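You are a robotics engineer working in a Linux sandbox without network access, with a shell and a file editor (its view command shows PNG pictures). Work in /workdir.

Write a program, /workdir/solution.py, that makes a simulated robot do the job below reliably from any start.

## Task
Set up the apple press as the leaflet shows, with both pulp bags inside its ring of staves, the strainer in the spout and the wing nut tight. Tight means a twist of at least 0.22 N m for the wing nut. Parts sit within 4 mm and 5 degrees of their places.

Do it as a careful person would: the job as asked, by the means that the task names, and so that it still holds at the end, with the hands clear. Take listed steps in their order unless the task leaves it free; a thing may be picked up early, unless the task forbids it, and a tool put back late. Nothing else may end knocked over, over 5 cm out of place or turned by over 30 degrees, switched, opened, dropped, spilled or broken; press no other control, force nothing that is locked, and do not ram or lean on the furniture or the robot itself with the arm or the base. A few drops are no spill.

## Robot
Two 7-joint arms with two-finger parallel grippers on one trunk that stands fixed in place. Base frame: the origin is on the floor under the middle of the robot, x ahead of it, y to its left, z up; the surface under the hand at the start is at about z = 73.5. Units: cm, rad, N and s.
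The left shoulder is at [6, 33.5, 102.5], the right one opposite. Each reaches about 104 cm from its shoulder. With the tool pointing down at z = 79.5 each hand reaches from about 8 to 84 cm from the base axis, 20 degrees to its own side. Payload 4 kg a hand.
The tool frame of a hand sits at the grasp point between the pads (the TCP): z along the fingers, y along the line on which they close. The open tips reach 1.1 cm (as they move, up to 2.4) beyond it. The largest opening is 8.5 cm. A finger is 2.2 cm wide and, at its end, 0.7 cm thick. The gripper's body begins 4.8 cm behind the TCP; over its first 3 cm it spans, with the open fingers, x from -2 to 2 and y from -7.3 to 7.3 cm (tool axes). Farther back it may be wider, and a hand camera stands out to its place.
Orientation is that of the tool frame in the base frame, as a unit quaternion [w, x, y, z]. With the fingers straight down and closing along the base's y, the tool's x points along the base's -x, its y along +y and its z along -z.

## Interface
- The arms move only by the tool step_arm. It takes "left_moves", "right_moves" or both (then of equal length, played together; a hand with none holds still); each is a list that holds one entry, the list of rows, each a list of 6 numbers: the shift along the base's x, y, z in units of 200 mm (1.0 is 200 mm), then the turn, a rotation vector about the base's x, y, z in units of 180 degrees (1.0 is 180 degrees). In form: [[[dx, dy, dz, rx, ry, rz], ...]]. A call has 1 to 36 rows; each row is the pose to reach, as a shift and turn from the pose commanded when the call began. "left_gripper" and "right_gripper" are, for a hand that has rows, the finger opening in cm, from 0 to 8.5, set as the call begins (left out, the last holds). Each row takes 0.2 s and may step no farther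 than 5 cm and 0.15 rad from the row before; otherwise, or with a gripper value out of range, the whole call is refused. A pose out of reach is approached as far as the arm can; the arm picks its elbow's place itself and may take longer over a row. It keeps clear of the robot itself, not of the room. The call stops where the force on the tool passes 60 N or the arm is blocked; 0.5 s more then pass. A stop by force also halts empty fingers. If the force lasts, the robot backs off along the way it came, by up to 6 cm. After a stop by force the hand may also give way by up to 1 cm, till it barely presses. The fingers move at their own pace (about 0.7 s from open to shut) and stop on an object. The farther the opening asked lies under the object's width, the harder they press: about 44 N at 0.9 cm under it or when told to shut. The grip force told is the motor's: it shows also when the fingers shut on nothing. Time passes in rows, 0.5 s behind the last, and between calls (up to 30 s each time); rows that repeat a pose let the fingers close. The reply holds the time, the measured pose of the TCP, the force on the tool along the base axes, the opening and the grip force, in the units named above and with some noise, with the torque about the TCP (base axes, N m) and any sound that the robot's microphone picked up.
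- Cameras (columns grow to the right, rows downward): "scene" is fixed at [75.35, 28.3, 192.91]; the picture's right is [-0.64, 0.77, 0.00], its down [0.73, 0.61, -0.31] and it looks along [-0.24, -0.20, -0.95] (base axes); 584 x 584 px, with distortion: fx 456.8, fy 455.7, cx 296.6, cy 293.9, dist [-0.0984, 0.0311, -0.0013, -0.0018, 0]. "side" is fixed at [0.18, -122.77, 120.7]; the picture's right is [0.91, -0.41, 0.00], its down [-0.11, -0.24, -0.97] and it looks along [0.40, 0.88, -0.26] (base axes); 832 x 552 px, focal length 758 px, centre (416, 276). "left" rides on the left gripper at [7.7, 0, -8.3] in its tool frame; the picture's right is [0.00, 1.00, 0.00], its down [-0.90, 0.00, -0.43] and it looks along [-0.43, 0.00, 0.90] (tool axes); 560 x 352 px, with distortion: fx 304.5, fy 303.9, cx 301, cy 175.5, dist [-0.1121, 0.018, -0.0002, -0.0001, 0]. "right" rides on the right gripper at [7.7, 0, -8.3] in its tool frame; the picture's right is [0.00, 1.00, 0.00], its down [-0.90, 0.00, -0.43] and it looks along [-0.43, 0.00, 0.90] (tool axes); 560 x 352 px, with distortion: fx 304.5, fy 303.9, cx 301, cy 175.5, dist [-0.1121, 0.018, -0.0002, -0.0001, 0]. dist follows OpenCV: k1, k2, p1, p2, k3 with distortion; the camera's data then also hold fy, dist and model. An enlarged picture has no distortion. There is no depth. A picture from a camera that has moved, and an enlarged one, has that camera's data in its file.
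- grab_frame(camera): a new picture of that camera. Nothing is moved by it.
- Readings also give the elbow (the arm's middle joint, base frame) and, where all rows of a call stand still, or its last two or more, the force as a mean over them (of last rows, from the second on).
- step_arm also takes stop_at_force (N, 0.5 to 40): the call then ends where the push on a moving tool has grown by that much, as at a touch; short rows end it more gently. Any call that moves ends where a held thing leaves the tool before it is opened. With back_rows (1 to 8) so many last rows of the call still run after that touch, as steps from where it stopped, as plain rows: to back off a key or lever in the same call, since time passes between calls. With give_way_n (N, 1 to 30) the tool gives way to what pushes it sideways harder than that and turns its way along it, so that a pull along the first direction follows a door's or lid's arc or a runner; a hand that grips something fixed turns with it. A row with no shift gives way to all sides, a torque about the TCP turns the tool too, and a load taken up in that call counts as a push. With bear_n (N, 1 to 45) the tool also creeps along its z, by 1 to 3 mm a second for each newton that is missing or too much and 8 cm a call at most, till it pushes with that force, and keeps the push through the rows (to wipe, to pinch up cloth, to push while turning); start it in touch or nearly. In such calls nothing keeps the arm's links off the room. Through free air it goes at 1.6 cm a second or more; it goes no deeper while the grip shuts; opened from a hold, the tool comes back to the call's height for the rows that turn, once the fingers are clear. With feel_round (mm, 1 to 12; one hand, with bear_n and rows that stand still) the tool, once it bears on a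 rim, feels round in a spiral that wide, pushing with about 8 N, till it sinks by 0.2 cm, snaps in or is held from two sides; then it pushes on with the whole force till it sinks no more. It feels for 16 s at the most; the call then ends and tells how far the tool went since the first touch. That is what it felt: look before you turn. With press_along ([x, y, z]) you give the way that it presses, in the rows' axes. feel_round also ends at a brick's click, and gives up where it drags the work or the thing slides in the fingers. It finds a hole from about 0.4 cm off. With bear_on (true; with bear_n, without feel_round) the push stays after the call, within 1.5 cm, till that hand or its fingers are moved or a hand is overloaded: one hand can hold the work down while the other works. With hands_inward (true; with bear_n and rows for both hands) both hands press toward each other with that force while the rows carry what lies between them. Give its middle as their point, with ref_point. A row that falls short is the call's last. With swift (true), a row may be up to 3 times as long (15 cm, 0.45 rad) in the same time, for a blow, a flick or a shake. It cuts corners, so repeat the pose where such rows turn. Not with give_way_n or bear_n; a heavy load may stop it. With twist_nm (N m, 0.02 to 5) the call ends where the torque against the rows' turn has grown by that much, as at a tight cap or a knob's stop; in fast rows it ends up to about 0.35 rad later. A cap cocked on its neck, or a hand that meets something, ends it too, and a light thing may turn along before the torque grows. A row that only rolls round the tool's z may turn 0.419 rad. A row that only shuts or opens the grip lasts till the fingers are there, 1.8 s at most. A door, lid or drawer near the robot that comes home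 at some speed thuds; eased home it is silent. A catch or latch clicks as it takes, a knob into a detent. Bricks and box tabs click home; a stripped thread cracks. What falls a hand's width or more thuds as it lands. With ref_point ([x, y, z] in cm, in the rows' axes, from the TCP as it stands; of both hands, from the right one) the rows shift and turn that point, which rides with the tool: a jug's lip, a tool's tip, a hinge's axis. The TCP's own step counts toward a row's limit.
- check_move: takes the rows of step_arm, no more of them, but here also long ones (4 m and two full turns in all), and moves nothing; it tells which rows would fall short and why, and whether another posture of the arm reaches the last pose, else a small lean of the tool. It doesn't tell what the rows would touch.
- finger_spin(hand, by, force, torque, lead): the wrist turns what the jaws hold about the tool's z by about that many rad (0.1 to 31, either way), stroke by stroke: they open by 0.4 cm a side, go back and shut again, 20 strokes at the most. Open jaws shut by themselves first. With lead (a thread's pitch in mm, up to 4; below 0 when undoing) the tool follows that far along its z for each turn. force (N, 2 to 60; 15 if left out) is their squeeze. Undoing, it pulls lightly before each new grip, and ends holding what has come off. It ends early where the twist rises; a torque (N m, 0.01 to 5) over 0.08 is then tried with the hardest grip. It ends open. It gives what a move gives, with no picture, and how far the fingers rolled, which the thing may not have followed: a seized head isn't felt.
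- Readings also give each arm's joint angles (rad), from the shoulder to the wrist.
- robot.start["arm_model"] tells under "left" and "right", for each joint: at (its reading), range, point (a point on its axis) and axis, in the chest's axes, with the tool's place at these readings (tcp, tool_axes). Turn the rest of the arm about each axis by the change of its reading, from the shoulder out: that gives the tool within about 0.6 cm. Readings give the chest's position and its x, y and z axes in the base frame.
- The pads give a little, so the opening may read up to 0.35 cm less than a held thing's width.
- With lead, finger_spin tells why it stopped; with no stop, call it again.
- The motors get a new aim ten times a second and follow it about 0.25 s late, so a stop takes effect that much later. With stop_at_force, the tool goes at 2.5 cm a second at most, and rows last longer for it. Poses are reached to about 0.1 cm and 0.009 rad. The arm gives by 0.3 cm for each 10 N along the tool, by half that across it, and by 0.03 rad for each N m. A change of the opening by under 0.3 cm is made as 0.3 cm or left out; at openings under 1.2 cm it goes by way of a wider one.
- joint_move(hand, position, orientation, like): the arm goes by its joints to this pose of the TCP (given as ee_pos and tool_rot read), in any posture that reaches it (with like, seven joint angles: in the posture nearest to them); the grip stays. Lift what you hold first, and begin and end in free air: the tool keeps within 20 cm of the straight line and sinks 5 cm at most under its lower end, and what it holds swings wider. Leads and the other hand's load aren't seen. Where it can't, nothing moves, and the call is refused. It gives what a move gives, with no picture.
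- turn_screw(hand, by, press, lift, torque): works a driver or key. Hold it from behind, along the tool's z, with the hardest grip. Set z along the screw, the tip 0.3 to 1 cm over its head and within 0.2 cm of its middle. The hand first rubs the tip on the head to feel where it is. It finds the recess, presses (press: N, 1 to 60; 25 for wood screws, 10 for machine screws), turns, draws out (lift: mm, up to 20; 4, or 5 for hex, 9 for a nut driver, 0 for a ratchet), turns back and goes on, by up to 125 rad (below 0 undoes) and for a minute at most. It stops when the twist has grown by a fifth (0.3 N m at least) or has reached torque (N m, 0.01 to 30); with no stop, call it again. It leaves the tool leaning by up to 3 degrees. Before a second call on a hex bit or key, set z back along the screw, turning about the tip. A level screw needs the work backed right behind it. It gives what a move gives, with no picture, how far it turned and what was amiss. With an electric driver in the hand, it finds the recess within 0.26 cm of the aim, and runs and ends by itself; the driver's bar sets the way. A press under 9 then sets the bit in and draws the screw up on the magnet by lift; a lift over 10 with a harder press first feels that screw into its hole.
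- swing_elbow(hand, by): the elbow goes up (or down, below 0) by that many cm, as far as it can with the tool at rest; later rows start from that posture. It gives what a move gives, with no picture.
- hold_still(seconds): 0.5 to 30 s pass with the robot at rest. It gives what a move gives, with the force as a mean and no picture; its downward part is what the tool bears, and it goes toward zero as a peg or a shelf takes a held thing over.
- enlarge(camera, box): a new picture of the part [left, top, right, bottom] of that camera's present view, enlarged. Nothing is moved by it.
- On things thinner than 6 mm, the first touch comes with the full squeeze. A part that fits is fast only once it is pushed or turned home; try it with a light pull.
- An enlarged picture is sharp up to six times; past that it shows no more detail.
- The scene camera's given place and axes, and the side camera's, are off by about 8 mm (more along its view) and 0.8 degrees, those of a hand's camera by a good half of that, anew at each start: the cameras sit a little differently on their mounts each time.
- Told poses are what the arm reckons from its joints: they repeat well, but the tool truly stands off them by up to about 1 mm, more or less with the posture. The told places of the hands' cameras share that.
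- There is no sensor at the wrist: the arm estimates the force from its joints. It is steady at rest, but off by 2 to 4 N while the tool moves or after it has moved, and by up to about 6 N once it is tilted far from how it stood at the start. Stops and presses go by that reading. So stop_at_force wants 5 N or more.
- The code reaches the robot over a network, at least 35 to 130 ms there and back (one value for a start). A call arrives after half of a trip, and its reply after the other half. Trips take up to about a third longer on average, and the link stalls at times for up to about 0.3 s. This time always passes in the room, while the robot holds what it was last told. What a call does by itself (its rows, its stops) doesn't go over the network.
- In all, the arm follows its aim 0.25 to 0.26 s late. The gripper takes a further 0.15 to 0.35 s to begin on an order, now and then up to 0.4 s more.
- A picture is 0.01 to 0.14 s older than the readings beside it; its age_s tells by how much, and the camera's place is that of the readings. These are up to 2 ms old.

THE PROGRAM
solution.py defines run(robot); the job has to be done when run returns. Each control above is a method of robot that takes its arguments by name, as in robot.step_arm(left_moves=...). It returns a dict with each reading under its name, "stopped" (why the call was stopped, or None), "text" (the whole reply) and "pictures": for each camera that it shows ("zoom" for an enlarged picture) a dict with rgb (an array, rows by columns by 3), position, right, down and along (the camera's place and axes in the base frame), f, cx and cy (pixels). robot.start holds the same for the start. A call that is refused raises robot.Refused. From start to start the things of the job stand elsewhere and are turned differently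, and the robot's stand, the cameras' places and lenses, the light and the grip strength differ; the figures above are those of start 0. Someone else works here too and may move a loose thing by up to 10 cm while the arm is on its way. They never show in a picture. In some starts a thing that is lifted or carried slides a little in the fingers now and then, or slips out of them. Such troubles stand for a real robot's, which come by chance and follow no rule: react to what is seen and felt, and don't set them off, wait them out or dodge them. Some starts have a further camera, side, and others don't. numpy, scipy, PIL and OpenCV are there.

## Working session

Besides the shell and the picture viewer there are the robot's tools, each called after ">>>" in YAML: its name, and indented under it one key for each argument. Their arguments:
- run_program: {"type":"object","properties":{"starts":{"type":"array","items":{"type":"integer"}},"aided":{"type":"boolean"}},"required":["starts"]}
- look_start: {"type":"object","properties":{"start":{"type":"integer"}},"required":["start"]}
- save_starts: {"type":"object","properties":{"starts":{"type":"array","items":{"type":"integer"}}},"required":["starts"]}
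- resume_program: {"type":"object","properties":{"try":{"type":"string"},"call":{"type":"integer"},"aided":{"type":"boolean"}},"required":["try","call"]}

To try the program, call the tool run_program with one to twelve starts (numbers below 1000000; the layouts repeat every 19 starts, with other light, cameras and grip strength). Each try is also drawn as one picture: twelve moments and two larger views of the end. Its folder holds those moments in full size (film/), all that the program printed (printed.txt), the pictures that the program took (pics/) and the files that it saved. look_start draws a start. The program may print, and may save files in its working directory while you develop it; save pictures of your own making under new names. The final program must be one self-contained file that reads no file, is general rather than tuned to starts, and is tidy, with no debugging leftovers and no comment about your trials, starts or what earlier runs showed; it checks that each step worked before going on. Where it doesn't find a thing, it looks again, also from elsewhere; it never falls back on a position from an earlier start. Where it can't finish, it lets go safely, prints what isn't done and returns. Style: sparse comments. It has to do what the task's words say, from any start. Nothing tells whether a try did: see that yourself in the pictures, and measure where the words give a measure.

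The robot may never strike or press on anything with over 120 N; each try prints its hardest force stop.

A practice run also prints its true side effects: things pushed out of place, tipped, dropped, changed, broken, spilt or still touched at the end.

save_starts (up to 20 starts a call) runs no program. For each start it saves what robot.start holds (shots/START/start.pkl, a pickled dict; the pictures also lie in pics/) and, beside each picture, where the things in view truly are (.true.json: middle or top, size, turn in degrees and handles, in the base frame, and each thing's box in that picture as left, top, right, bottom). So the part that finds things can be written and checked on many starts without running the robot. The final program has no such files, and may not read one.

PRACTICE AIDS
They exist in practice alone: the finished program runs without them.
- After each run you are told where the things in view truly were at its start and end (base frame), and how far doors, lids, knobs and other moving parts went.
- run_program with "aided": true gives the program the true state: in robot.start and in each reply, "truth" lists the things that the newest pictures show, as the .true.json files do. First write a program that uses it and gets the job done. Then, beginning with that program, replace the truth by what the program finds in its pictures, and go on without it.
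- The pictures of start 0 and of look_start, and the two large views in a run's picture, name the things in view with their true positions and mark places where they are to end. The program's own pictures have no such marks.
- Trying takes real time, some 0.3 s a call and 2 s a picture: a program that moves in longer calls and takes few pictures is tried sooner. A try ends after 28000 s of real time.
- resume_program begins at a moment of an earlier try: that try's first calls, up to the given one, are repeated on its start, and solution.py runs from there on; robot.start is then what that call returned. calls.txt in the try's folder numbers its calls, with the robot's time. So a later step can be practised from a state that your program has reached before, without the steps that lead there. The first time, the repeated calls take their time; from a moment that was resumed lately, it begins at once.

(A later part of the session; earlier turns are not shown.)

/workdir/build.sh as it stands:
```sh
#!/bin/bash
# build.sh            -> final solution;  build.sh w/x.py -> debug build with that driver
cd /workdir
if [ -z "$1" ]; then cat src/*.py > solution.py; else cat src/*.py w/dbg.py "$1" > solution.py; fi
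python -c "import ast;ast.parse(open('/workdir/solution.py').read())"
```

```bash
cd /workdir; cat src/50_scene.py
```

```text
# ---------------------------------------------------------------- finding the parts

TABLE_WINDOW = (52, 12), (32, 66)
BACK_WINDOW = (85, 15), (25, 60)
SURE = 0.45


def misfit(T, site):
    """How far a part at T is from its home in a site, where 1 is too far; only the bags and the hoop have play there."""
    shape = site.place.shape
    shift = apply(T, shape.middle) - apply(site.T, shape.middle)
    angle = tilt_of(T) if shape is NUT or not shape.period else min(norm(difference(T, P)[1]) for P in shape.likes(site.T))
    distance, degrees = (0.4, 5) if shape in (BAG, HOOP) else (0.55, 9)
    return max(norm(shift[:2]) / distance, angle / rad(degrees), shift[2] / 0.35, -shift[2] / 1.5)


class Scene(Bench):
    def __init__(self, robot):
        super().__init__(robot)
        self.pan = self.outline = None

    def add(self, shape, T):
        thing = Thing(shape, T)
        self.things.append(thing)
        if shape in (RACK, TRAY):
            self.things += [Thing(place.shape, place.local, thing, place) for place in PLACES[shape]]
        return thing

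    def every(self, shape):
        return [t for t in self.things if t.shape is shape]

    def inside(self, holder):
        return [t for t in self.things if t.holder is holder]

    def sites(self, shape, *kinds):
        """The empty places for a shape in holders of these kinds."""
        return [Site(holder.T @ place.local, holder, place) for kind in kinds for holder in self.every(kind)
                for place in PLACES[kind] if place.shape is shape and not any(t.place is place for t in self.inside(holder))]

    def survey(self, shift):
        """Pictures of the whole table from above, with the arms that took them."""
        rows, views = [(41, 15), (52, 4), (66, 0)], []
        for arm, y, stops in ((self.right, -26, rows), (self.left, 16, rows), (self.left, 52, rows[::-1])):
            for x, back in stops:
                R = hand_rot(PI + rad(2 * shift), CAMERA_PITCH - rad(back))
                self.travel(arm, pose(np.array([x - abs(shift) / 2, y + shift, 120]) - R @ pos(MOUNT), R), WIDE)
                views.append((arm, arm.view()))
        return views

    def calibrate(self, arm):
        """Finds how the camera sits on the hand from several views of the pan."""
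        options, chosen, views = list(self.viewpoints(arm, pos(self.pan.T) + SOCKET_TOP * UP, 38, (15, 25, 35))), [], []
        if not options:
            return False
        for _ in range(5):
            chosen.append(max(options, key=lambda o: min([norm(difference(o[1], T)[1]) for T in chosen] + [2]) - 0.2 * o[0])[1])
        for T in sorted(chosen, key=lambda T: arm.solve(T)[0][6]):
            self.travel(arm, T)
            views.append(arm.view(apply(self.pan.T, PAN.creases[:, :3])))
        T = fit(views, PAN, self.pan.T, spans=(0.9, 0.7, 0.5, 0.4, 0.3, 0.2, 0.15, 0.1, 0.08, 0.08), arm=arm)
        self.pan.move(blend(self.pan.T, T, 0.5) if any(a.calibrated for a in self.arms) else T)
        arm.calibrated = min(view.support(PAN, T) for view in views) > SURE
        return arm.calibrated

    def find_pan(self):
        """Finds the pan and calibrates both cameras on it; returns pictures of the whole table."""
        for shift in (0, 7, -7):
            self.things, self.lost = [], []
            for arm in self.arms:
                arm.cam_error, arm.calibrated = np.eye(4), False
            survey = self.survey(shift)
            for _, T in search([view for _, view in survey], PAN, *TABLE_WINDOW)[:1]:
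                self.pan = self.add(PAN, T)
                if all(self.calibrate(arm) for arm in self.arms):
                    for arm, view in survey:
                        view.correct(arm.cam_error)
                    return [view for _, view in survey]
        raise Hopeless("the pan is not to be found")

    def take_stock(self):
        views, missing = self.find_pan(), []
        for shape in (LEAFLET, JUG, RACK, RACK, PLATE, TRAY, NUT, BAG, BAG, HOOP, BLOCK):
            fixture = shape in (LEAFLET, JUG)
            found = search(views, shape, *(BACK_WINDOW if fixture else TABLE_WINDOW), self.things)
            if found and found[0][0] > (0.45 if fixture else 0.3):
                self.add(shape, found[0][1])
            elif not fixture:
                missing.append(shape)
        for thing in sorted(self.inside(None), key=lambda t: -t.middle[1]):
            if thing.shape not in (PAN, LEAFLET, JUG) and not self.inspect(thing):
                self.lost.append(thing)
        self.outline = cv2.convexHull(np.array([t.T[:2, 3] for t in self.others()], np.float32))
        self.lost += [self.add(shape, self.pan.T) for shape in missing]

    def confirm(self, thing, view, spans=SPANS):
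        """Fits a thing to a picture; keeps the result if the picture bears it out."""
        others = self.others(thing)
        T = fit([view], thing.shape, thing.T, others, spans)
        sure = view.support(thing.shape, T, others) > SURE
        if sure:
            thing.move(T)
        return sure

    def inspect(self, thing):
        """A close look from above; of a rack or tray also which way round it stands."""
        contents = self.inside(thing) if thing is not self.pan else []
        view = self.overlook(thing.middle).view(np.vstack([t.surround(1.5) for t in [thing] + contents]))
        if thing.shape is HOOP:
            thing.move(hoop_pose([view], thing.T, self.others(thing)))
        if not self.confirm(thing, view, (0.7, 0.5) + SPANS):
            return False
        if contents:
            def backing(T):
                return sum(view.support(t.shape, fit([view], t.shape, T @ t.local)) for t in contents)
            thing.move(max(thing.shape.likes(thing.T), key=backing))
        return True

    def examine(self, thing):
        """Close pictures from several sides, to tell how a part lies and whether it sits in a place."""
        shape, others = thing.shape, self.others(thing)
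        views = self.look_round(thing.middle, 32, thing.surround(1.5))
        starts = [thing.T] + hunt(views, shape, thing.middle, shape.radius + 2, others, 3)
        sure, T = max((fit_freely(views, shape, T, others) for T in starts), key=lambda f: f[0])
        thing.put(holes_down(views, T, others) if shape is STRAINER else T)
        for site in self.sites(shape, *PLACES):
            if sure > SURE and misfit(thing.T, site) < 1:
                thing.put(thing.T, site.holder, site.place)
        return sure > SURE

    def guesses(self, thing, point):
        """Poses near a point at which the pictures suggest the thing, the likeliest first."""
        views, shape, others = self.look_round(point, 38), thing.shape, self.others(thing, *self.inside(thing))
        poses = [T for score, T in search(views, shape, point, 22, others) if score > 0.3] if shape.posture else []
        if shape in PLACES:
            return poses
        seated = [fit(views, shape, site.T, others) for site in self.sites(shape, *PLACES) if norm(pos(site.T) - point) < 25]
        found = [(evidence(views, shape, T, others) + 0.08, T) for T in seated]
        for T in poses + hunt(views, shape, point, 22, others):
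            found.append(fit_freely(views, shape, hoop_pose(views, T, others) if shape is HOOP else T, others))
        found = [(sure, T, apply(T, shape.middle)) for sure, T in sorted(found, key=lambda f: -f[0]) if sure > 0.25]
        return [T for k, (_, T, middle) in enumerate(found) if all(norm(middle - f[2]) > 1.5 for f in found[:k])][:3]

    def locate(self, thing):
        """Looks for a thing round its last place, then all over the table."""
        holder = thing.holder
        if holder and not self.inspect(holder):
            self.locate(holder)
        last = thing.middle[:2]
        for x, y in [last, *sorted(grid((54, 17), (14, 56), 28), key=lambda xy: norm(xy - last))]:
            with contextlib.suppress(Trouble):
                for T in self.guesses(thing, np.array([x, y, TABLE + 3])):
                    thing.put(T)
                    if self.inspect(thing) if thing.shape in PLACES else self.examine(thing):
                        return
        raise Hopeless("the %s is not to be found" % thing.shape.name)

    def free_spots(self, thing):
        """Points between the things on the table, and so on the table too, with room for a part."""
        points = np.array([(*xy, TABLE) for xy in grid(*TABLE_WINDOW, 2.0) if cv2.pointPolygonTest(self.outline, floats(xy), True) > 2])
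        room = np.min([t.shape.distance(apply(inv(t.T), points + z * UP)) for t in self.others(thing) for z in (1, 5)], axis=0)
        room -= thing.shape.radius
        merit = np.minimum(room, 12) - 0.15 * abs(np.array([self.strain(p) for p in points]) - 52)
        spots = []
        for i in np.argsort(-merit):
            if room[i] > 1.5 and all(norm(points[i] - spot) > 14 for spot in spots):
                spots.append(points[i])
        return spots[:4]

    def strain(self, point):
        return min(norm((point - arm.shoulder)[:2]) for arm in self.arms)
```

```bash
cd /workdir; cat src/60_job.py
```

```text
# ---------------------------------------------------------------- moving a part

NUDGES = [(0, 0), (0, 0), (0.2, 0), (-0.2, 0), (0, 0.15), (0, -0.15)]
HOLDS = np.array(list(itertools.product(np.arange(-0.45, 1.6, 0.15), np.arange(-0.6, 0.61, 0.15), rad(np.arange(-20, 21)), [0])))

# How a part is left on the table for a new grasp; a lying bag is let go on its edge, to tip upright.
UPRIGHT = np.eye(3)
RESTS = {STAVE: [[LYING, LYING @ rot_z(PI / 2)]], STRAINER: [[LYING]], NUT: [[UPRIGHT], [LYING]],
         BAG: [[UPRIGHT], *[[rot_v((way * tilt, 0, 0)) for way in (1, -1)] for tilt in rad([29, 34])], [rot_y(-PI / 2), rot_y(PI / 2)]]}


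class Mover(Scene):
    def __init__(self, robot):
        super().__init__(robot)
        self.plan, self.failed, self.askew = None, collections.Counter(), collections.Counter()

    def carry(self, plan):
        self.plan = plan
        self.failed[plan.arm, id(plan.grasp)] += 1
        self.take(plan.arm, plan.thing, plan.grasp, plan.start)
        self.set_down(plan.arm, plan.grasp, plan.goal, abs(plan.goal.T[2, 2] - plan.start.T[2, 2]) > 0.02)
        self.failed.clear()

    def take(self, arm, thing, grasp, site):
        thing.move(site.T)
        self.travel(arm, shifted(site.T @ grasp.tool, HOVER * site.way), grasp.before)
        if not self.confirm(thing, arm.view(thing.surround(0))):
            raise Astray(thing, "has been moved")
        tool = thing.T @ grasp.tool
        arm.move(shifted(tool, (HOVER - 1) * site.way), tool, stop_at_force=9)
        if not arm.stopped:
            arm.settle(tool, 0.08)
            arm.jaws(max(0, grasp.width - 1.5))
        if abs(arm.gap - grasp.width) > min(0.35, 0.6 * grasp.width):
            arm.jaws(grasp.before)
            arm.move(shifted(tool, HOVER * site.way))
            raise Astray(thing, "was missed")
        centred = pos(inv(arm.T) @ tool) * [1, 0, 1]
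        thing.put(arm.T @ shifted(inv(grasp.tool), centred), arm)
        arm.held, arm.held_gap = thing, arm.gap
        arm.move(*[shifted(arm.aim, site.pull + h * UP) for h in (0.5, HOVER)], step=1.2)

    def check_hold(self, arm, view, shaken):
        """Takes note of how the held part has slid down, slid across, pitched or swivelled between the pads."""
        thing, others, closing = arm.held, self.others(arm.held), arm.T[:3, 1]
        pads, down = apply(arm.T, [0, 0, reach(arm.gap) - 0.8]), unit(closing[2] * closing - UP)
        ways = np.zeros((4, 6))
        ways[:2, :3], ways[2:, 3:] = (down, np.cross(down, closing)), (closing, UP)
        loose = np.array([0.4, 0.3, rad(10), rad(4 if thing.shape is BAG else 0.01)])
        firm = loose if shaken or thing.shape is BAG else loose * [1, 0.2, 0.07, 1]
        slid = HOLDS[best_of([view], thing.shape, thing.T, [twisted(thing.T, x @ ways, pads) for x in HOLDS], others, 0.15)]
        tries = [(firm, 0), (loose, slid / loose)] + [(loose, [0, 0, 0, s]) for s in (-1.2, 1.2) if thing.shape is BAG]
        fits = [fit([view], thing.shape, thing.T, others, SPANS[2:], sizes[:, None] * ways, pads, start) for sizes, start in tries]
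        support = np.array([view.support(thing.shape, T, others) for T in fits])
        support[0] += 0.1
        self.note("HOLD", arm, view, fits, support)
        if support.max() > SURE + 0.1:
            thing.move(fits[support.argmax()])

    def offset_of(self, site, view):
        """How far from its reckoned place the picture shows a site, or None if it does not show it."""
        landmark, holder = site.place.landmark, site.holder
        if not landmark:
            return np.zeros(3)
        others = self.others(holder)
        seen = fit([view], landmark, holder.T, others, SPANS[1:], ON_TABLE * [1, 1, 1, 1, 1, 0.01], pos(site.T))
        return pos(seen @ inv(holder.T) @ site.T) - pos(site.T) if view.support(landmark, seen, others) > SURE else None

    def lower(self, arm, site, shaken, nudge):
        """Sights the held part over a site and lowers it by feel; returns how far it stays above."""
        thing, place, goal = arm.held, site.place, raised(site.T, site.slack)
        view = arm.view(np.vstack([thing.surround(0), pos(site.T) + stack((disc(3.5, 8), place.depth))]))
        self.check_hold(arm, view, shaken)
        offset = self.offset_of(site, view)
        if offset is None:
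            if site.holder not in self.lost and self.offset_of(site._replace(place=place._replace(landmark=site.holder.shape)), arm.view()) is None:
                raise Astray(site.holder, "has been moved")
            offset = np.zeros(3)
        tool = shifted(goal @ inv(thing.local), offset + rot_z(yaw_of(arm.T)) @ [*nudge, 0])
        entry = raised(tool, max(place.depth - site.slack, 0) + 0.6)
        arm.move(*[shifted(entry, site.pull + h * UP) for h in (site.rise - place.depth - 0.6, 0)], entry, stop_at_force=9)
        if not arm.stopped:
            arm.settle(entry)
            arm.move(raised(tool, -0.7), step=(place.depth + 1.3) / 28, stop_at_force=place.push)
        self.note("LOWERED", arm, site, offset)
        return thing.T[2, 3] - goal[2, 3]

    def set_down(self, arm, grasp, site, shaken, anyhow=False):
        """Brings the held part into a site, lets go and looks whether it stays."""
        thing, depth = arm.held, site.place.depth - site.slack
        above = shifted(site.T, site.pull + (site.slack + site.rise) * UP)
        self.travel(arm, above @ inv(thing.local))
        for attempt, nudge in enumerate(NUDGES):
            short = self.lower(arm, site, shaken or attempt > 0, nudge)
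            if short < min(0.6, 0.45 * depth) or attempt > 0 and (short < depth - 0.9 or anyhow):
                break
            arm.move(raised(arm.aim, site.rise - short), step=1.2)
        else:
            raise Astray(site.holder or self.pan, "does not take the %s" % thing.shape.name)
        arm.let_go().put(site.T, site.holder, site.holder and site.place)
        arm.jaws(grasp.after)
        arm.move(shifted(arm.aim, HOVER * site.way), step=1.2)
        view = arm.view(thing.surround(2))
        if not (self.confirm(thing, view) or self.inspect(thing)):
            raise Astray(thing, "did not stay in its place")
        offset = self.offset_of(site, view)
        miss = misfit(thing.T if offset is None else shifted(thing.T, -offset), site) if site.holder else 0
        if thing.shape is BAG and miss > 0.8:
            self.askew[thing] += 1
            if self.askew[thing] < 3 + 3 * (miss > 1) and self.plan_for(thing, goals_of(BAG, [site], self.others(thing))):
                thing.put(thing.T)
        elif miss > 1:
            raise Astray(thing, "does not sit right")

    def put_back(self):
        plan = self.plan
        start = plan.start._replace(rise=shaft(plan.thing.shape, shifted(plan.start.T, plan.start.pull), self.others(plan.thing)))
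        self.set_down(plan.arm, plan.grasp, start, True, True)

    def plan_for(self, thing, goals, T=None):
        """The best plan for a part as it lies, or as it would at T."""
        holds = [(arm, grasp, grasp.cost + 0.3 * (arm in self.parked) + 1.5 * self.failed[arm, id(grasp)])
                 for grasp in GRASPS[thing.shape] for arm in self.arms]
        starts = starts_of(thing if T is None else Thing(thing.shape, T), self.pan)
        return plan_move(holds, thing, starts, goals, self.others(thing))

    def detour(self, thing, goals):
        """A plan that brings a part to a stop from which it can be taken on toward the goals."""
        shape, others = thing.shape, self.others(thing)
        spots = [flat(*point, yaw) for point in self.free_spots(thing) for yaw in rad(np.arange(0, 360, 30))]

        def resting(turns):
            return [Site(raised(T, -shape.foot(T))) for T in (spot @ pose(R=R) for spot in spots for R in turns)]

        onward, any_plan = list(goals), None
        for sites in [self.sites(shape, RACK, TRAY)] + [resting(turns) for turns in RESTS.get(shape, [[UPRIGHT]])]:
            stops = goals_of(shape, sites, others)
            for _ in range(12):
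                plan = self.plan_for(thing, stops)
                if not plan:
                    break
                if self.plan_for(thing, onward, plan.goal.T):
                    return plan
                any_plan = any_plan or plan
                stops = [stop for stop in stops if not any(np.allclose(T, stop.T) for T in shape.likes(plan.goal.T))]
            onward += stops
        return any_plan

    def plan_next(self, shape, seats):
        """The best way to bring on a part of this shape: strays first, far seats and far staves before near ones."""
        parts = sorted((t for t in self.every(shape) if t.holder is not self.pan), key=lambda t: -self.strain(t.middle))
        seats = sorted(seats, key=lambda seat: -self.strain(pos(seat.T)))
        for group in ([t for t in parts if not t.holder], [t for t in parts if t.holder]):
            strays = [t for t in self.inside(None) if t not in group and t is not self.pan]
            free = [seat for seat in seats if group and clearance(shape, seat.T, strays, 0.2) > 0.1]
            goals = goals_of(shape, [seat._replace(cost=min(1.5 * k, 3)) for k, seat in enumerate(free)], self.others(*group[:1]))
            plans = {}
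            for thing in group:
                source = thing.holder or thing
                plans[source] = plans.get(source) or self.plan_for(thing, goals)
            plan = min(filter(None, plans.values()), key=lambda plan: plan.cost, default=None)
            for thing in group:
                plan = plan or self.detour(thing, goals)
            if plan:
                return plan
        raise Hopeless("there is no way to bring the %s to its place" % shape.name)


# ---------------------------------------------------------------- the job

ORDER = (STRAINER, BAG, STAVE, HOOP, PLATE, BLOCK, WASHER, NUT)
NUT_SEAT, KEY_GAP, TWIST = 18.33, 4.6, 0.45
MOST_STEPS = 80


class Job(Mover):
    def __init__(self, robot):
        super().__init__(robot)
        self.tight, self.troubles = False, (Trouble, robot.Refused)

    def key(self, arm, lean, yaw, height):
        """The hand over the spindle with its open finger tips at a height."""
        tips = pos(self.pan.T) + height * UP
        T = pose(tips + reach(KEY_GAP) * UP, hand_rot(yaw))
        return turned(T, lean * unit(np.cross(UP, arm.shoulder - tips)), tips + 0.7 * UP)

    def best_key(self):
        """The arm, lean and middle heading at which the wrist turns most freely over the spindle."""
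        options = []
        for arm, lean, yaw in itertools.product(self.arms, rad([0, 4, 8, 12]), rad(np.arange(0, 360, 10))):
            q, cost = arm.solve(self.key(arm, lean, yaw, SPINDLE_TOP + 4.5))
            if q is not None:
                options.append((cost + 6 * lean + abs(q[6]) + 0.3 * (arm in self.parked), arm, lean, yaw))
        if not options:
            raise Hopeless("the wing nut is out of reach")
        return min(options, key=lambda o: o[0])[1:]

    def watch_nut(self, nut, arm):
        """The nut's height on the spindle from a picture; its turn is noted too."""
        view, others = arm.view(apply(nut.T, NUT.cloud * [1, 4, 1])), self.others(nut)
        T = flat(*pos(self.pan.T)[:2], nut.T[2, 3], yaw_of(nut.T))
        poses = [T @ flat(z=z, yaw=a) for a in rad(np.arange(-30, 31, 1.5)) for z in (-0.3, -0.1, 0.1)]
        T = fit([view], NUT, poses[best_of([view], NUT, T, poses, others, 0.2)], others, freedom=FREE[[2, 5]])
        if view.support(NUT, fit([view], NUT, T, others), others) < SURE:
            raise Astray(nut, "has left the spindle")
        nut.move(T)
        return float(np.clip(T[2, 3] - TABLE, NUT_SEAT, SPINDLE_TOP))

    def tighten(self):
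        """Runs the wing nut down with a finger behind each wing, half a turn a stroke."""
        nut = self.every(NUT)[0]
        arm, lean, heading = self.best_key()
        end, height = heading - rad(95), SPINDLE_TOP - 0.32
        key = functools.partial(self.key, arm, lean)

        def roll(start, stop, level, step):
            return [key(yaw, level) for yaw in np.linspace(start, stop, int(abs(stop - start) / step) + 2)[1:]]

        def twist_at(yaw):
            arm.play([key(yaw, height + 1.4)] * 4)
            return -arm.torque @ arm.T[:3, 2]

        self.travel(arm, key(heading, height + 4.4), KEY_GAP)
        for _ in range(24):
            height = self.watch_nut(nut, arm)
            start = end + rad(50) + (yaw_of(nut.T) - rad(32) - end - rad(50)) % PI
            arm.move(key(heading, height + 4.4))
            arm.play(roll(heading, start, height + 4.4, 0.35))
            arm.move(key(start, height + 1.4), stop_at_force=8)
            heading = start
            if not arm.stopped:
                arm.play(roll(start, end, height + 1.4, 0.25) + [key(end, height + 1.4)], twist_nm=0.3)
                heading = end + wrap(-difference(key(end, 0), arm.T)[1] @ arm.T[:3, 2] - 2) + 2
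                nut.move(flat(*pos(nut.T), min(heading + rad(55), start + rad(32))))
            tight = False
            if arm.stopped and heading != start:
                arm.move(key(heading + rad(14), height + 1.4))
                free = np.mean([twist_at(heading + rad(a)) for a in (11, 9)])
                for heading in heading + rad(np.arange(6, -30, -1.5)):
                    tight = twist_at(heading) - free > TWIST
                    if tight:
                        break
                nut.move(flat(*pos(nut.T), heading + rad(57)))
            heading += rad(12)
            for _ in range(2):
                arm.move(key(heading, height + 1.4), key(heading, height + 4.4))
                if not arm.stopped:
                    break
            if tight:
                if self.watch_nut(nut, arm) > NUT_SEAT + 0.5:
                    raise Hopeless("the wing nut binds before it is down")
                self.tight = True
                return
        raise Hopeless("the wing nut does not get tight")

    def advance(self):
        """Does whatever is needed next."""
        if self.outline is None:
            self.take_stock()
        elif self.left.held or self.right.held:
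            self.put_back()
        elif self.lost:
            self.locate(self.lost[0])
            del self.lost[0]
        else:
            shape = next((shape for shape in ORDER if self.sites(shape, PAN)), None)
            self.carry(self.plan_next(shape, self.sites(shape, PAN))) if shape else self.tighten()

    def work(self):
        for _ in range(MOST_STEPS):
            try:
                self.advance()
            except self.troubles as trouble:
                print("Trouble:", trouble)
                if isinstance(trouble, Astray) and trouble.thing not in self.lost:
                    self.lost.append(trouble.thing)
            if self.tight:
                return
        raise Hopeless("too much has gone wrong")

    def review(self):
        """A last look at the parts that could have shifted unseen."""
        for thing in self.every(STRAINER) + self.every(HOOP):
            site = Site(self.pan.T @ thing.place.local, self.pan, thing.place)
            if not (self.inspect(thing) and misfit(thing.T, site) < 1 or self.examine(thing) and thing.holder):
                thing.put(thing.T)

    def withdraw(self):
        """Sets down what is still held, at its source or else right below, and takes the hands clear."""
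        with contextlib.suppress(*self.troubles):
            if self.left.held or self.right.held:
                self.put_back()
        for arm in self.arms:
            with contextlib.suppress(*self.troubles):
                if arm.held:
                    arm.move(raised(arm.aim, -arm.held.shape.foot(arm.held.T) - 0.5), stop_at_force=8)
                    arm.let_go()
                    arm.jaws(self.plan.grasp.after)
                    arm.move(raised(arm.aim, HOVER))
        for arm in self.arms:
            with contextlib.suppress(*self.troubles):
                self.park(arm)

    def undone(self):
        seated = [t.place for t in self.others() if t.holder is self.pan]
        empty = collections.Counter(place.shape.name for place in PLACES[PAN] if not any(place is p for p in seated))
        return ["%d x %s not in place" % (n, name) for name, n in empty.items()] + ["wing nut not tight"] * (not self.tight)


def run(robot):
    job = Job(robot)
    try:
        job.work()
        job.review()
    except (Hopeless, *job.troubles) as failure:
        print("Stopped:", failure)
    job.withdraw()
    print("Not done: " + "; ".join(job.undone()) if job.undone() else "The press is set up and its wing nut is tight.")
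```

```bash
cd /workdir; cat w/dbg.py; echo ------; cat w/e11.py; echo ------; cat w/e12.py; echo -----; cat w/d1.py; echo -----; cat w/brief.sh; cat w/blob.py; cat w/p2.py; cat w/multi.py; cat w/ed.py
```

```text
import pickle, time as _time
np.set_printoptions(precision=2,suppress=True,linewidth=170)
LOG=open('log.txt','w'); PICS=[]; NCALL=[0]
def log(*a): print('[%d]'%NCALL[0],*a,file=LOG,flush=True)
def fmt(T):
    return '(%.2f %.2f %.2f y%.1f t%.1f)'%(*pos(T),np.degrees(yaw_of(T)),np.degrees(np.arccos(min(1,abs(T[2,2])))))
class Tap:
    def __init__(s,r): s.r=r; s.start=r.start; s.Refused=r.Refused
    def __getattr__(s,n):
        def call(**k):
            NCALL[0]+=1
            try: out=getattr(s.r,n)(**k)
            except Exception as e:
                log(n,'REFUSED',e); raise
            if n not in('enlarge','grab_frame'):
                side=k.get('hand') or ('left' if 'left_moves' in k else 'right')
                extra=[l for l in out['text'].split('\n') if l and not l.startswith(('left_','right_','chest','time_s','left joints','right joints'))]
                o={a:(round(b,2) if isinstance(b,float) else b) for a,b in k.items() if a not in('hand','position','orientation','like') and 'moves' not in a}
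                log(' ',n[:4],side[0],len(k[side+'_moves'][0]) if side+'_moves' in k else '',o or '','t%.0f'%out['time_s'],np.array(out[side+'_ee_pos']),'g',out[side+'_finger_gap'],'F',np.round(out[side+'_force'],1),'M',np.array(out[side+'_torque']),out['stopped'] or '',extra or '')
            return out
        return call
_vinit=View.__init__
def _init(self,picture,tcp,gap,error,margin):
    _vinit(self,picture,tcp,gap,error,margin); self.id=len(PICS); p=dict(picture); p['rgb']=cv2.imencode('.jpg',np.ascontiguousarray(p['rgb']),[1,97])[1]; p.update(tp=np.array(tcp),gap=gap,err=error.copy(),margin=margin,call=NCALL[0]); PICS.append(p)
View.__init__=_init
FITS=[]; QUIET=[False]
_fit=fit
def nameof(sh): return [n for n,v in globals().items() if v is sh][0]
def fit(views,shape,T,things=(),*a,**k):
    T1=_fit(views,shape,T,things,*a,**k)
    if QUIET[0]: return T1
    sup=views[0].support(shape,T1,things)
    d=difference(T,T1); log('fit',shape.name,'pics',[v.id for v in views],fmt(T1),'moved',d[0],np.degrees(d[1]),'sup %.2f'%sup)
    FITS.append(dict(pics=[v.id for v in views],shape=nameof(shape),T0=T,T=T1,share=sup,things=[(nameof(t.shape),t.T) for t in things],uv=[v.project(v.edges(shape,T1,things)[:,:3]) for v in views]))
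    return T1
_search=search
def search(views,shape,*a,**k):
    r=_search(views,shape,*a,**k); log('search',shape.name,[v.id for v in views][:2],[('%.2f'%s,fmt(T)) for s,T in r]); return r
EXTRA={}
def dump(): pickle.dump(dict(pics=PICS,fits=FITS,extra=EXTRA),open('out.pkl','wb'))
SIDE={}
def side(robot,name,P,half=8,cam='side'):
    try: c=SIDE.get(cam) or robot.start['pictures'].get(cam) or robot.grab_frame(camera=cam)['pictures'][cam]; SIDE[cam]=c
    except Exception: return
    d=np.array(P)-c['position']; z=d@c['along']; u=c['cx']+c['f']*(d@c['right'])/z; v=c['cy']+c['f']*(d@c['down'])/z; h=half*c['f']/z
    H,W=c['rgb'].shape[:2]; w=h*W/H
    u=np.clip(u,w,W-w); v=np.clip(v,h,H-h)
    p=robot.enlarge(camera=cam,box=[float(u-w),float(v-h),float(u+w),float(v+h)])['pictures']['zoom']; cv2.imwrite('side_'+name+'.png',p['rgb'][:,:,::-1])
def state(j):
    names={v:n for n,v in globals().items() if isinstance(v,Shape)}
    idx=lambda h: None if h is None else h.side if isinstance(h,Arm) else j.things.index(h)
    pl=lambda t: None if t.place is None else [p is t.place for p in PLACES[t.holder.shape]].index(True)
    return dict(things=[(names[t.shape],t.local,idx(t.holder),pl(t)) for t in j.things],err={a.side:a.cam_error for a in j.arms},parked=[a.side for a in j.parked],
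        lost=[j.things.index(t) for t in j.lost],outline=j.outline,
        model=j.model,lens={a.side:{k:a.lens[k] for k in('f','cx','cy')} for a in j.arms})
def mark(j,name):
    EXTRA.setdefault('marks',{})[name]=(NCALL[0],state(j)); log('MARK',name)
def load_state(j,st):
    arms={a.side:a for a in j.arms}
    j.things=[Thing(globals()[nm],loc) for nm,loc,h,p in st['things']]
    for t,(nm,loc,h,p) in zip(j.things,st['things']):
        t.holder=None if h is None else arms[h] if isinstance(h,str) else j.things[h]
        if p is not None: t.place=PLACES[t.holder.shape][p]
        if isinstance(h,str): arms[h].held=t
    for s,a in arms.items(): a.cam_error=st['err'][s]; a.calibrated=True
    j.parked={arms[s] for s in st['parked']}; j.pan=j.things[0]; j.lost=[j.things[i] for i in st['lost']]; j.outline=st['outline']
def restore(robot,blob):
    import base64
    n,st=pickle.loads(base64.b64decode(blob)); NCALL[0]=n
    tap=Tap(robot); tap.start=dict(robot.start); tap.start['arm_model']=st['model']
    tap.start['pictures']={s:dict(l,rgb=np.zeros((352,560,3))) for s,l in st['lens'].items()}
    if 'left_ee_pos' not in tap.start: tap.start.update({k:v for k,v in robot.hold_still(seconds=.5).items() if k!='pictures'}); NCALL[0]+=1
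    j=Job(tap); load_state(j,st)
    return j
_jinit=Job.__init__
JOB=[None]
def jinit(self,robot): _jinit(self,robot); self.model=robot.start['arm_model']; self.robot=robot; JOB[0]=self
Job.__init__=jinit
def note(self,what,arm,*a):
    t=arm.held
    if what=='HOLD':
        view,fits,sup=a
        def rel(T):
            p=apply(arm.T,[0,0,reach(arm.gap)-.8]); M=T@inv(t.T); d=apply(M,p)-p; r=np.degrees(log_r(M[:3,:3]))
            return '(dz%.2f x%.2f p%.1f y%.1f)'%(d[2],d@np.cross(-UP,arm.T[:3,1]),r@arm.T[:3,1],r[2])
        log('HOLD',t.shape.name,'pic',view.id,np.array(sup),rel(fits[0]),'SLID'+rel(fits[sup.argmax()]) if sup.argmax() else '')
    else: log(what,t.shape.name,'short %.2f'%(t.T[2,3]-a[0].T[2,3]-a[0].slack),'offset',a[1])
Mover.note=note
def where(s): return (s.holder.shape.name if s.holder else 'table')
_carry=Mover.carry
def carry(self,p):
    mark(self,'c%d'%NCALL[0])
    log('PLAN',p.thing.shape.name,p.arm.side,'cost %.1f'%p.cost,'w',p.grasp.width,'g',[g is p.grasp for g in GRASPS[p.thing.shape]].index(True),where(p.start),fmt(p.start.T@p.grasp.tool),'pull',p.start.pull[:2],'->',where(p.goal),fmt(p.goal.T@p.grasp.tool),'slack',p.goal.slack); _carry(self,p)
Mover.carry=carry
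_locate=Scene.locate
def locate(self,t):
    mark(self,'l%d'%NCALL[0]); log('LOCATE',t.shape.name,fmt(t.T)); _locate(self,t); log('LOCATED',t.shape.name,fmt(t.T),t.middle,where(t))
Scene.locate=locate
_ff=fit_freely
def fit_freely(views,shape,T,things):
    QUIET[0]=True
    try: r=_ff(views,shape,T,things)
    finally: QUIET[0]=False
    log('free',shape.name,[v.id for v in views],'%.2f'%r[0],apply(r[1],shape.middle),'tilt %.0f'%np.degrees(tilt_of(r[1])))
    FITS.append(dict(pics=[v.id for v in views],shape=nameof(shape),T0=T,T=r[1],share=r[0],free=True,things=[(nameof(t.shape),t.T) for t in things],uv=[v.project(v.edges(shape,r[1],things)[:,:3]) for v in views]))
    return r
import builtins,traceback
NP=[0]
def print(*a,**k):
    if k.get('file'): return builtins.print(*a,**k)
    log('PRINT',*a); NP[0]+=1
    if NP[0]<12 or 'Trouble' not in str(a[0]): builtins.print('[%d]'%NCALL[0],str(' '.join(map(str,a)))[:110])
_run=run
def guarded(f,*a):
    t0=_time.process_time()
    try: f(*a)
    except Exception as e: log('FAILED',traceback.format_exc()); print('FAILED',repr(e)[:150])
    finally: log('cpu',_time.process_time()-t0); dump()
def finish(j):
    try: j.work(); j.review()
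    except (Hopeless,*j.troubles) as e: print('Stopped:',e)
    j.withdraw(); print(j.undone() or 'done'); side(j.robot,'end',pos(j.pan.T)+11*UP,12)
------
def run(robot): guarded(lambda: finish(Job(Tap(robot))))
------
TRUTH=[None]
_ga=Tap.__getattr__
def ga(s,n):
    f=_ga(s,n)
    def call(**k):
        out=f(**k)
        if out.get('truth'): TRUTH[0]=out['truth']
        return out
    return call
Tap.__getattr__=ga
_loc2=Scene.locate
def loc2(self,t):
    try: _loc2(self,t)
    finally:
        if TRUTH[0]:
            c=sorted([np.array(x['centre']) for x in TRUTH[0] if t.shape.name in x['name']],key=lambda c:norm(c-t.middle))
            log('TRUTH',t.shape.name,c[0] if c else None,'err %.2f'%norm(c[0]-t.middle) if c else '')
Scene.locate=loc2
DROPPED=set(); RNG=[None]
_sd=Mover.set_down
def sd(j,a,grasp,site,shaken,anyhow=False):
    t=a.held; rng=RNG[0]
    if id(t) not in DROPPED:
        DROPPED.add(id(t))
        if rng.random()<CHANCE.get(t.shape,0):
            up,down,q=j.route(a,shifted(site.T,site.pull+(site.slack+site.rise)*UP)@inv(t.local),a.gap)
            if rng.random()<UPSHARE.get(t.shape,.6) and len(up)>1: path=between(up,2.,.1); f=rng.random()**2; kind='up'
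            else:
                if len(up)>1: a.move(*up[1:])
                path=between(list(a.arc(a.T,a.q,down[0],q)),3.,.12); f=rng.random()**1.5; kind='swing'
            k=int(f*(len(path)-1))
            for i in range(0,k,30): a.play(path[i:min(i+30,k)])
            a.held=None; a.play(path[k:k+3],grip=min(8.5,a.gap+1.)); a.held=t
            log('DROP',t.shape.name,kind,fmt(t.T)); raise Astray(a.let_go(),'dropped '+kind)
    _sd(j,a,grasp,site,shaken,anyhow)
Mover.set_down=sd
def droprun(j,until=None):
    RNG[0]=np.random.default_rng(int(abs(j.robot.start['left_ee_pos'][0]*1000+j.robot.start['right_ee_pos'][1]*100)))
    n=0; res=[]; cur=None
    for step in range(90):
        if j.outline is not None and not j.lost and until and until(j): break
        try:
            now=len(j.inside(j.pan)) if j.pan else 0
            n=n+1 if now==cur else 0; cur=now
            if n>14 and not(j.left.held or j.right.held): raise Hopeless('loop')
            j.advance()
        except j.troubles as e:
            log('PRINT Trouble:',e)
            if 'dropped' in str(e) or 'slipped' in str(e): res.append(e.thing.shape.name[:5]+('*' if 'slipped' in str(e) else ''))
            if isinstance(e,Astray) and e.thing not in j.lost: j.lost.append(e.thing)
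        except Hopeless as e:
            print('HOPELESS',e); n=0
            shape=next((s for s in ORDER if j.sites(s,PAN)),None)
            if shape is None or 'pan is not' in str(e): break
            bad=(j.lost+[t for t in j.every(shape) if not t.holder]+[t for t in j.every(shape) if t.holder is not j.pan])[0]
            if bad.shape not in ORDER: break
            site=j.sites(bad.shape,PAN)[0]
            if bad in j.lost: j.lost.remove(bad)
            else: j.things.append(Thing(Shape('junk',bad.shape.bulk),bad.T)); globals()['JUNK%d'%len(j.things)]=j.things[-1].shape
            bad.put(site.T,j.pan,site.place)
            if shape not in(STRAINER,STAVE): break
        if j.tight: break
    j.withdraw(); print('drops',' '.join(res),'seated',len(j.inside(j.pan)),'tight',j.tight); side(j.robot,'end',pos(j.pan.T)+11*UP,12)
-----
CHANCE={STRAINER:.8,BAG:.8,STAVE:.8}; UPSHARE={STAVE:.15}
def run(robot): guarded(lambda: droprun(Job(Tap(robot)),lambda j: len(j.inside(j.pan))>=7))
-----
#!/bin/bash
# brief.sh RUN [from-pattern]
grep -E "PLAN|PRINT|DROP|LOCATED|TRUTH|FAILED|HOPELESS" /workdir/runs/$1*/log.txt | sed -e 's/pull \[0. 0.\] //; s/ slack 0$//' | cut -c1-${2:-170}
import pickle,sys,base64
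d,name=sys.argv[1:3]
o=pickle.load(open('/workdir/runs/%s/out.pkl'%d,'rb')); m=o['extra']['marks']
n,st=m[name]
if len(sys.argv)>3: st['things'][0]=m[sys.argv[3]][1]['things'][0]
print('BLOB=%r'%base64.b64encode(pickle.dumps((n,st))).decode()); print('call',n,file=sys.stderr)
from lib import *
import sys
exec(open('/workdir/w/dbg.py').read().replace("open('log.txt','w')","open('/tmp/log.txt','w')"))
def job_from(run,markname='stock'):
    o=pickle.load(open(glob.glob('/workdir/runs/%s/out.pkl'%run)[0],'rb')); n,st=o['extra']['marks'][markname]
    class R:
        start=pickle.load(open('/workdir/shots/0/start.pkl','rb')); Refused=KeyError
    R.start['arm_model']=st['model']
    j=Job(R)
    if 'lost' in st: load_state(j,st); return j
    for nm,loc,h in st['things']:
        if h is None: j.add(globals()[nm],loc)
    j.pan=j.things[0]; j.outline=cv2.convexHull(np.array([t.T[:2, 3] for t in j.others()], np.float32))
    return j
def lean(T): return 180-np.degrees(tilt_of(T))
def step(j,shape,quiet=False):
    t=time.time(); p=j.plan_next(shape,j.sites(shape,PAN)); t1=time.time(); a=p.arm
    a.gap=p.grasp.width; a.T=a.aim=shifted(p.start.T@p.grasp.tool,p.start.pull+5*UP); a.q=a.solve(a.T)[0]; a.held=p.thing; p.thing.holder=a; p.thing.place=None; p.thing.local=inv(p.grasp.tool)
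    try: up,down,q=j.route(a,raised(p.goal.T,p.goal.rise+p.goal.slack)@p.grasp.tool,a.gap); lev=up[-1][2,3]
    except Trouble: lev=-1
    a.let_go().put(p.goal.T,p.goal.holder,p.goal.holder and p.goal.place)
    txt='%s %s c%.1f w%.1f lean %.0f>%.0f %s%s%s lev %.0f %.1fs'%(shape.name[:5],a.side[0],p.cost,p.grasp.width,lean(p.start.T@p.grasp.tool),lean(p.goal.T@p.grasp.tool),where(p.goal),' slack' if p.goal.slack else '',' pull' if p.start.pull.any() else '',lev,t1-t)
    return p,txt
if __name__=='__main__':
  for r in sys.argv[1:]:
    j=job_from(r)
    for shape in ORDER:
        for _ in j.sites(shape,PAN): builtins.print(step(j,shape)[1])
import sys
from lib import *
ims=[]
for a in sys.argv[1:]:
    d,idx=a.split(':'); o=pickle.load(open(glob.glob('/workdir/runs/%s*/out.pkl'%d)[0] if '_' in d else d,'rb'))
    for i in map(int,idx.split(',')):
        p=o['pics'][i]; v=mkview(p,margin=p['margin']); im=v.rgb[:,:,::-1].copy()
        for k,f in enumerate([f for f in o['fits'] if i in f['pics']][-3:]):
            for u in f['uv'][f['pics'].index(i)]: cv2.circle(im,(int(u[0]*16),int(u[1]*16)),12,[(0,255,0),(255,255,0),(255,0,255)][k],-1,cv2.LINE_AA,4)
        cv2.putText(im,'%s %d c%d'%(d,i,p['call']),(3,14),0,.5,(0,255,255),1); ims.append(im)
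sheet(ims,3 if len(ims)!=4 else 2)
def sub(f,a,b,n=1):
    f='/workdir/src/'+[x for x in __import__('os').listdir('/workdir/src') if x.startswith(str(f).zfill(2))][0]
    s=open(f).read(); assert s.count(a)>=1,(f,a); open(f,'w').write(s.replace(a,b,n))
```

```bash
cd /workdir; ./build.sh w/e11.py
```

```text
(no output)
```

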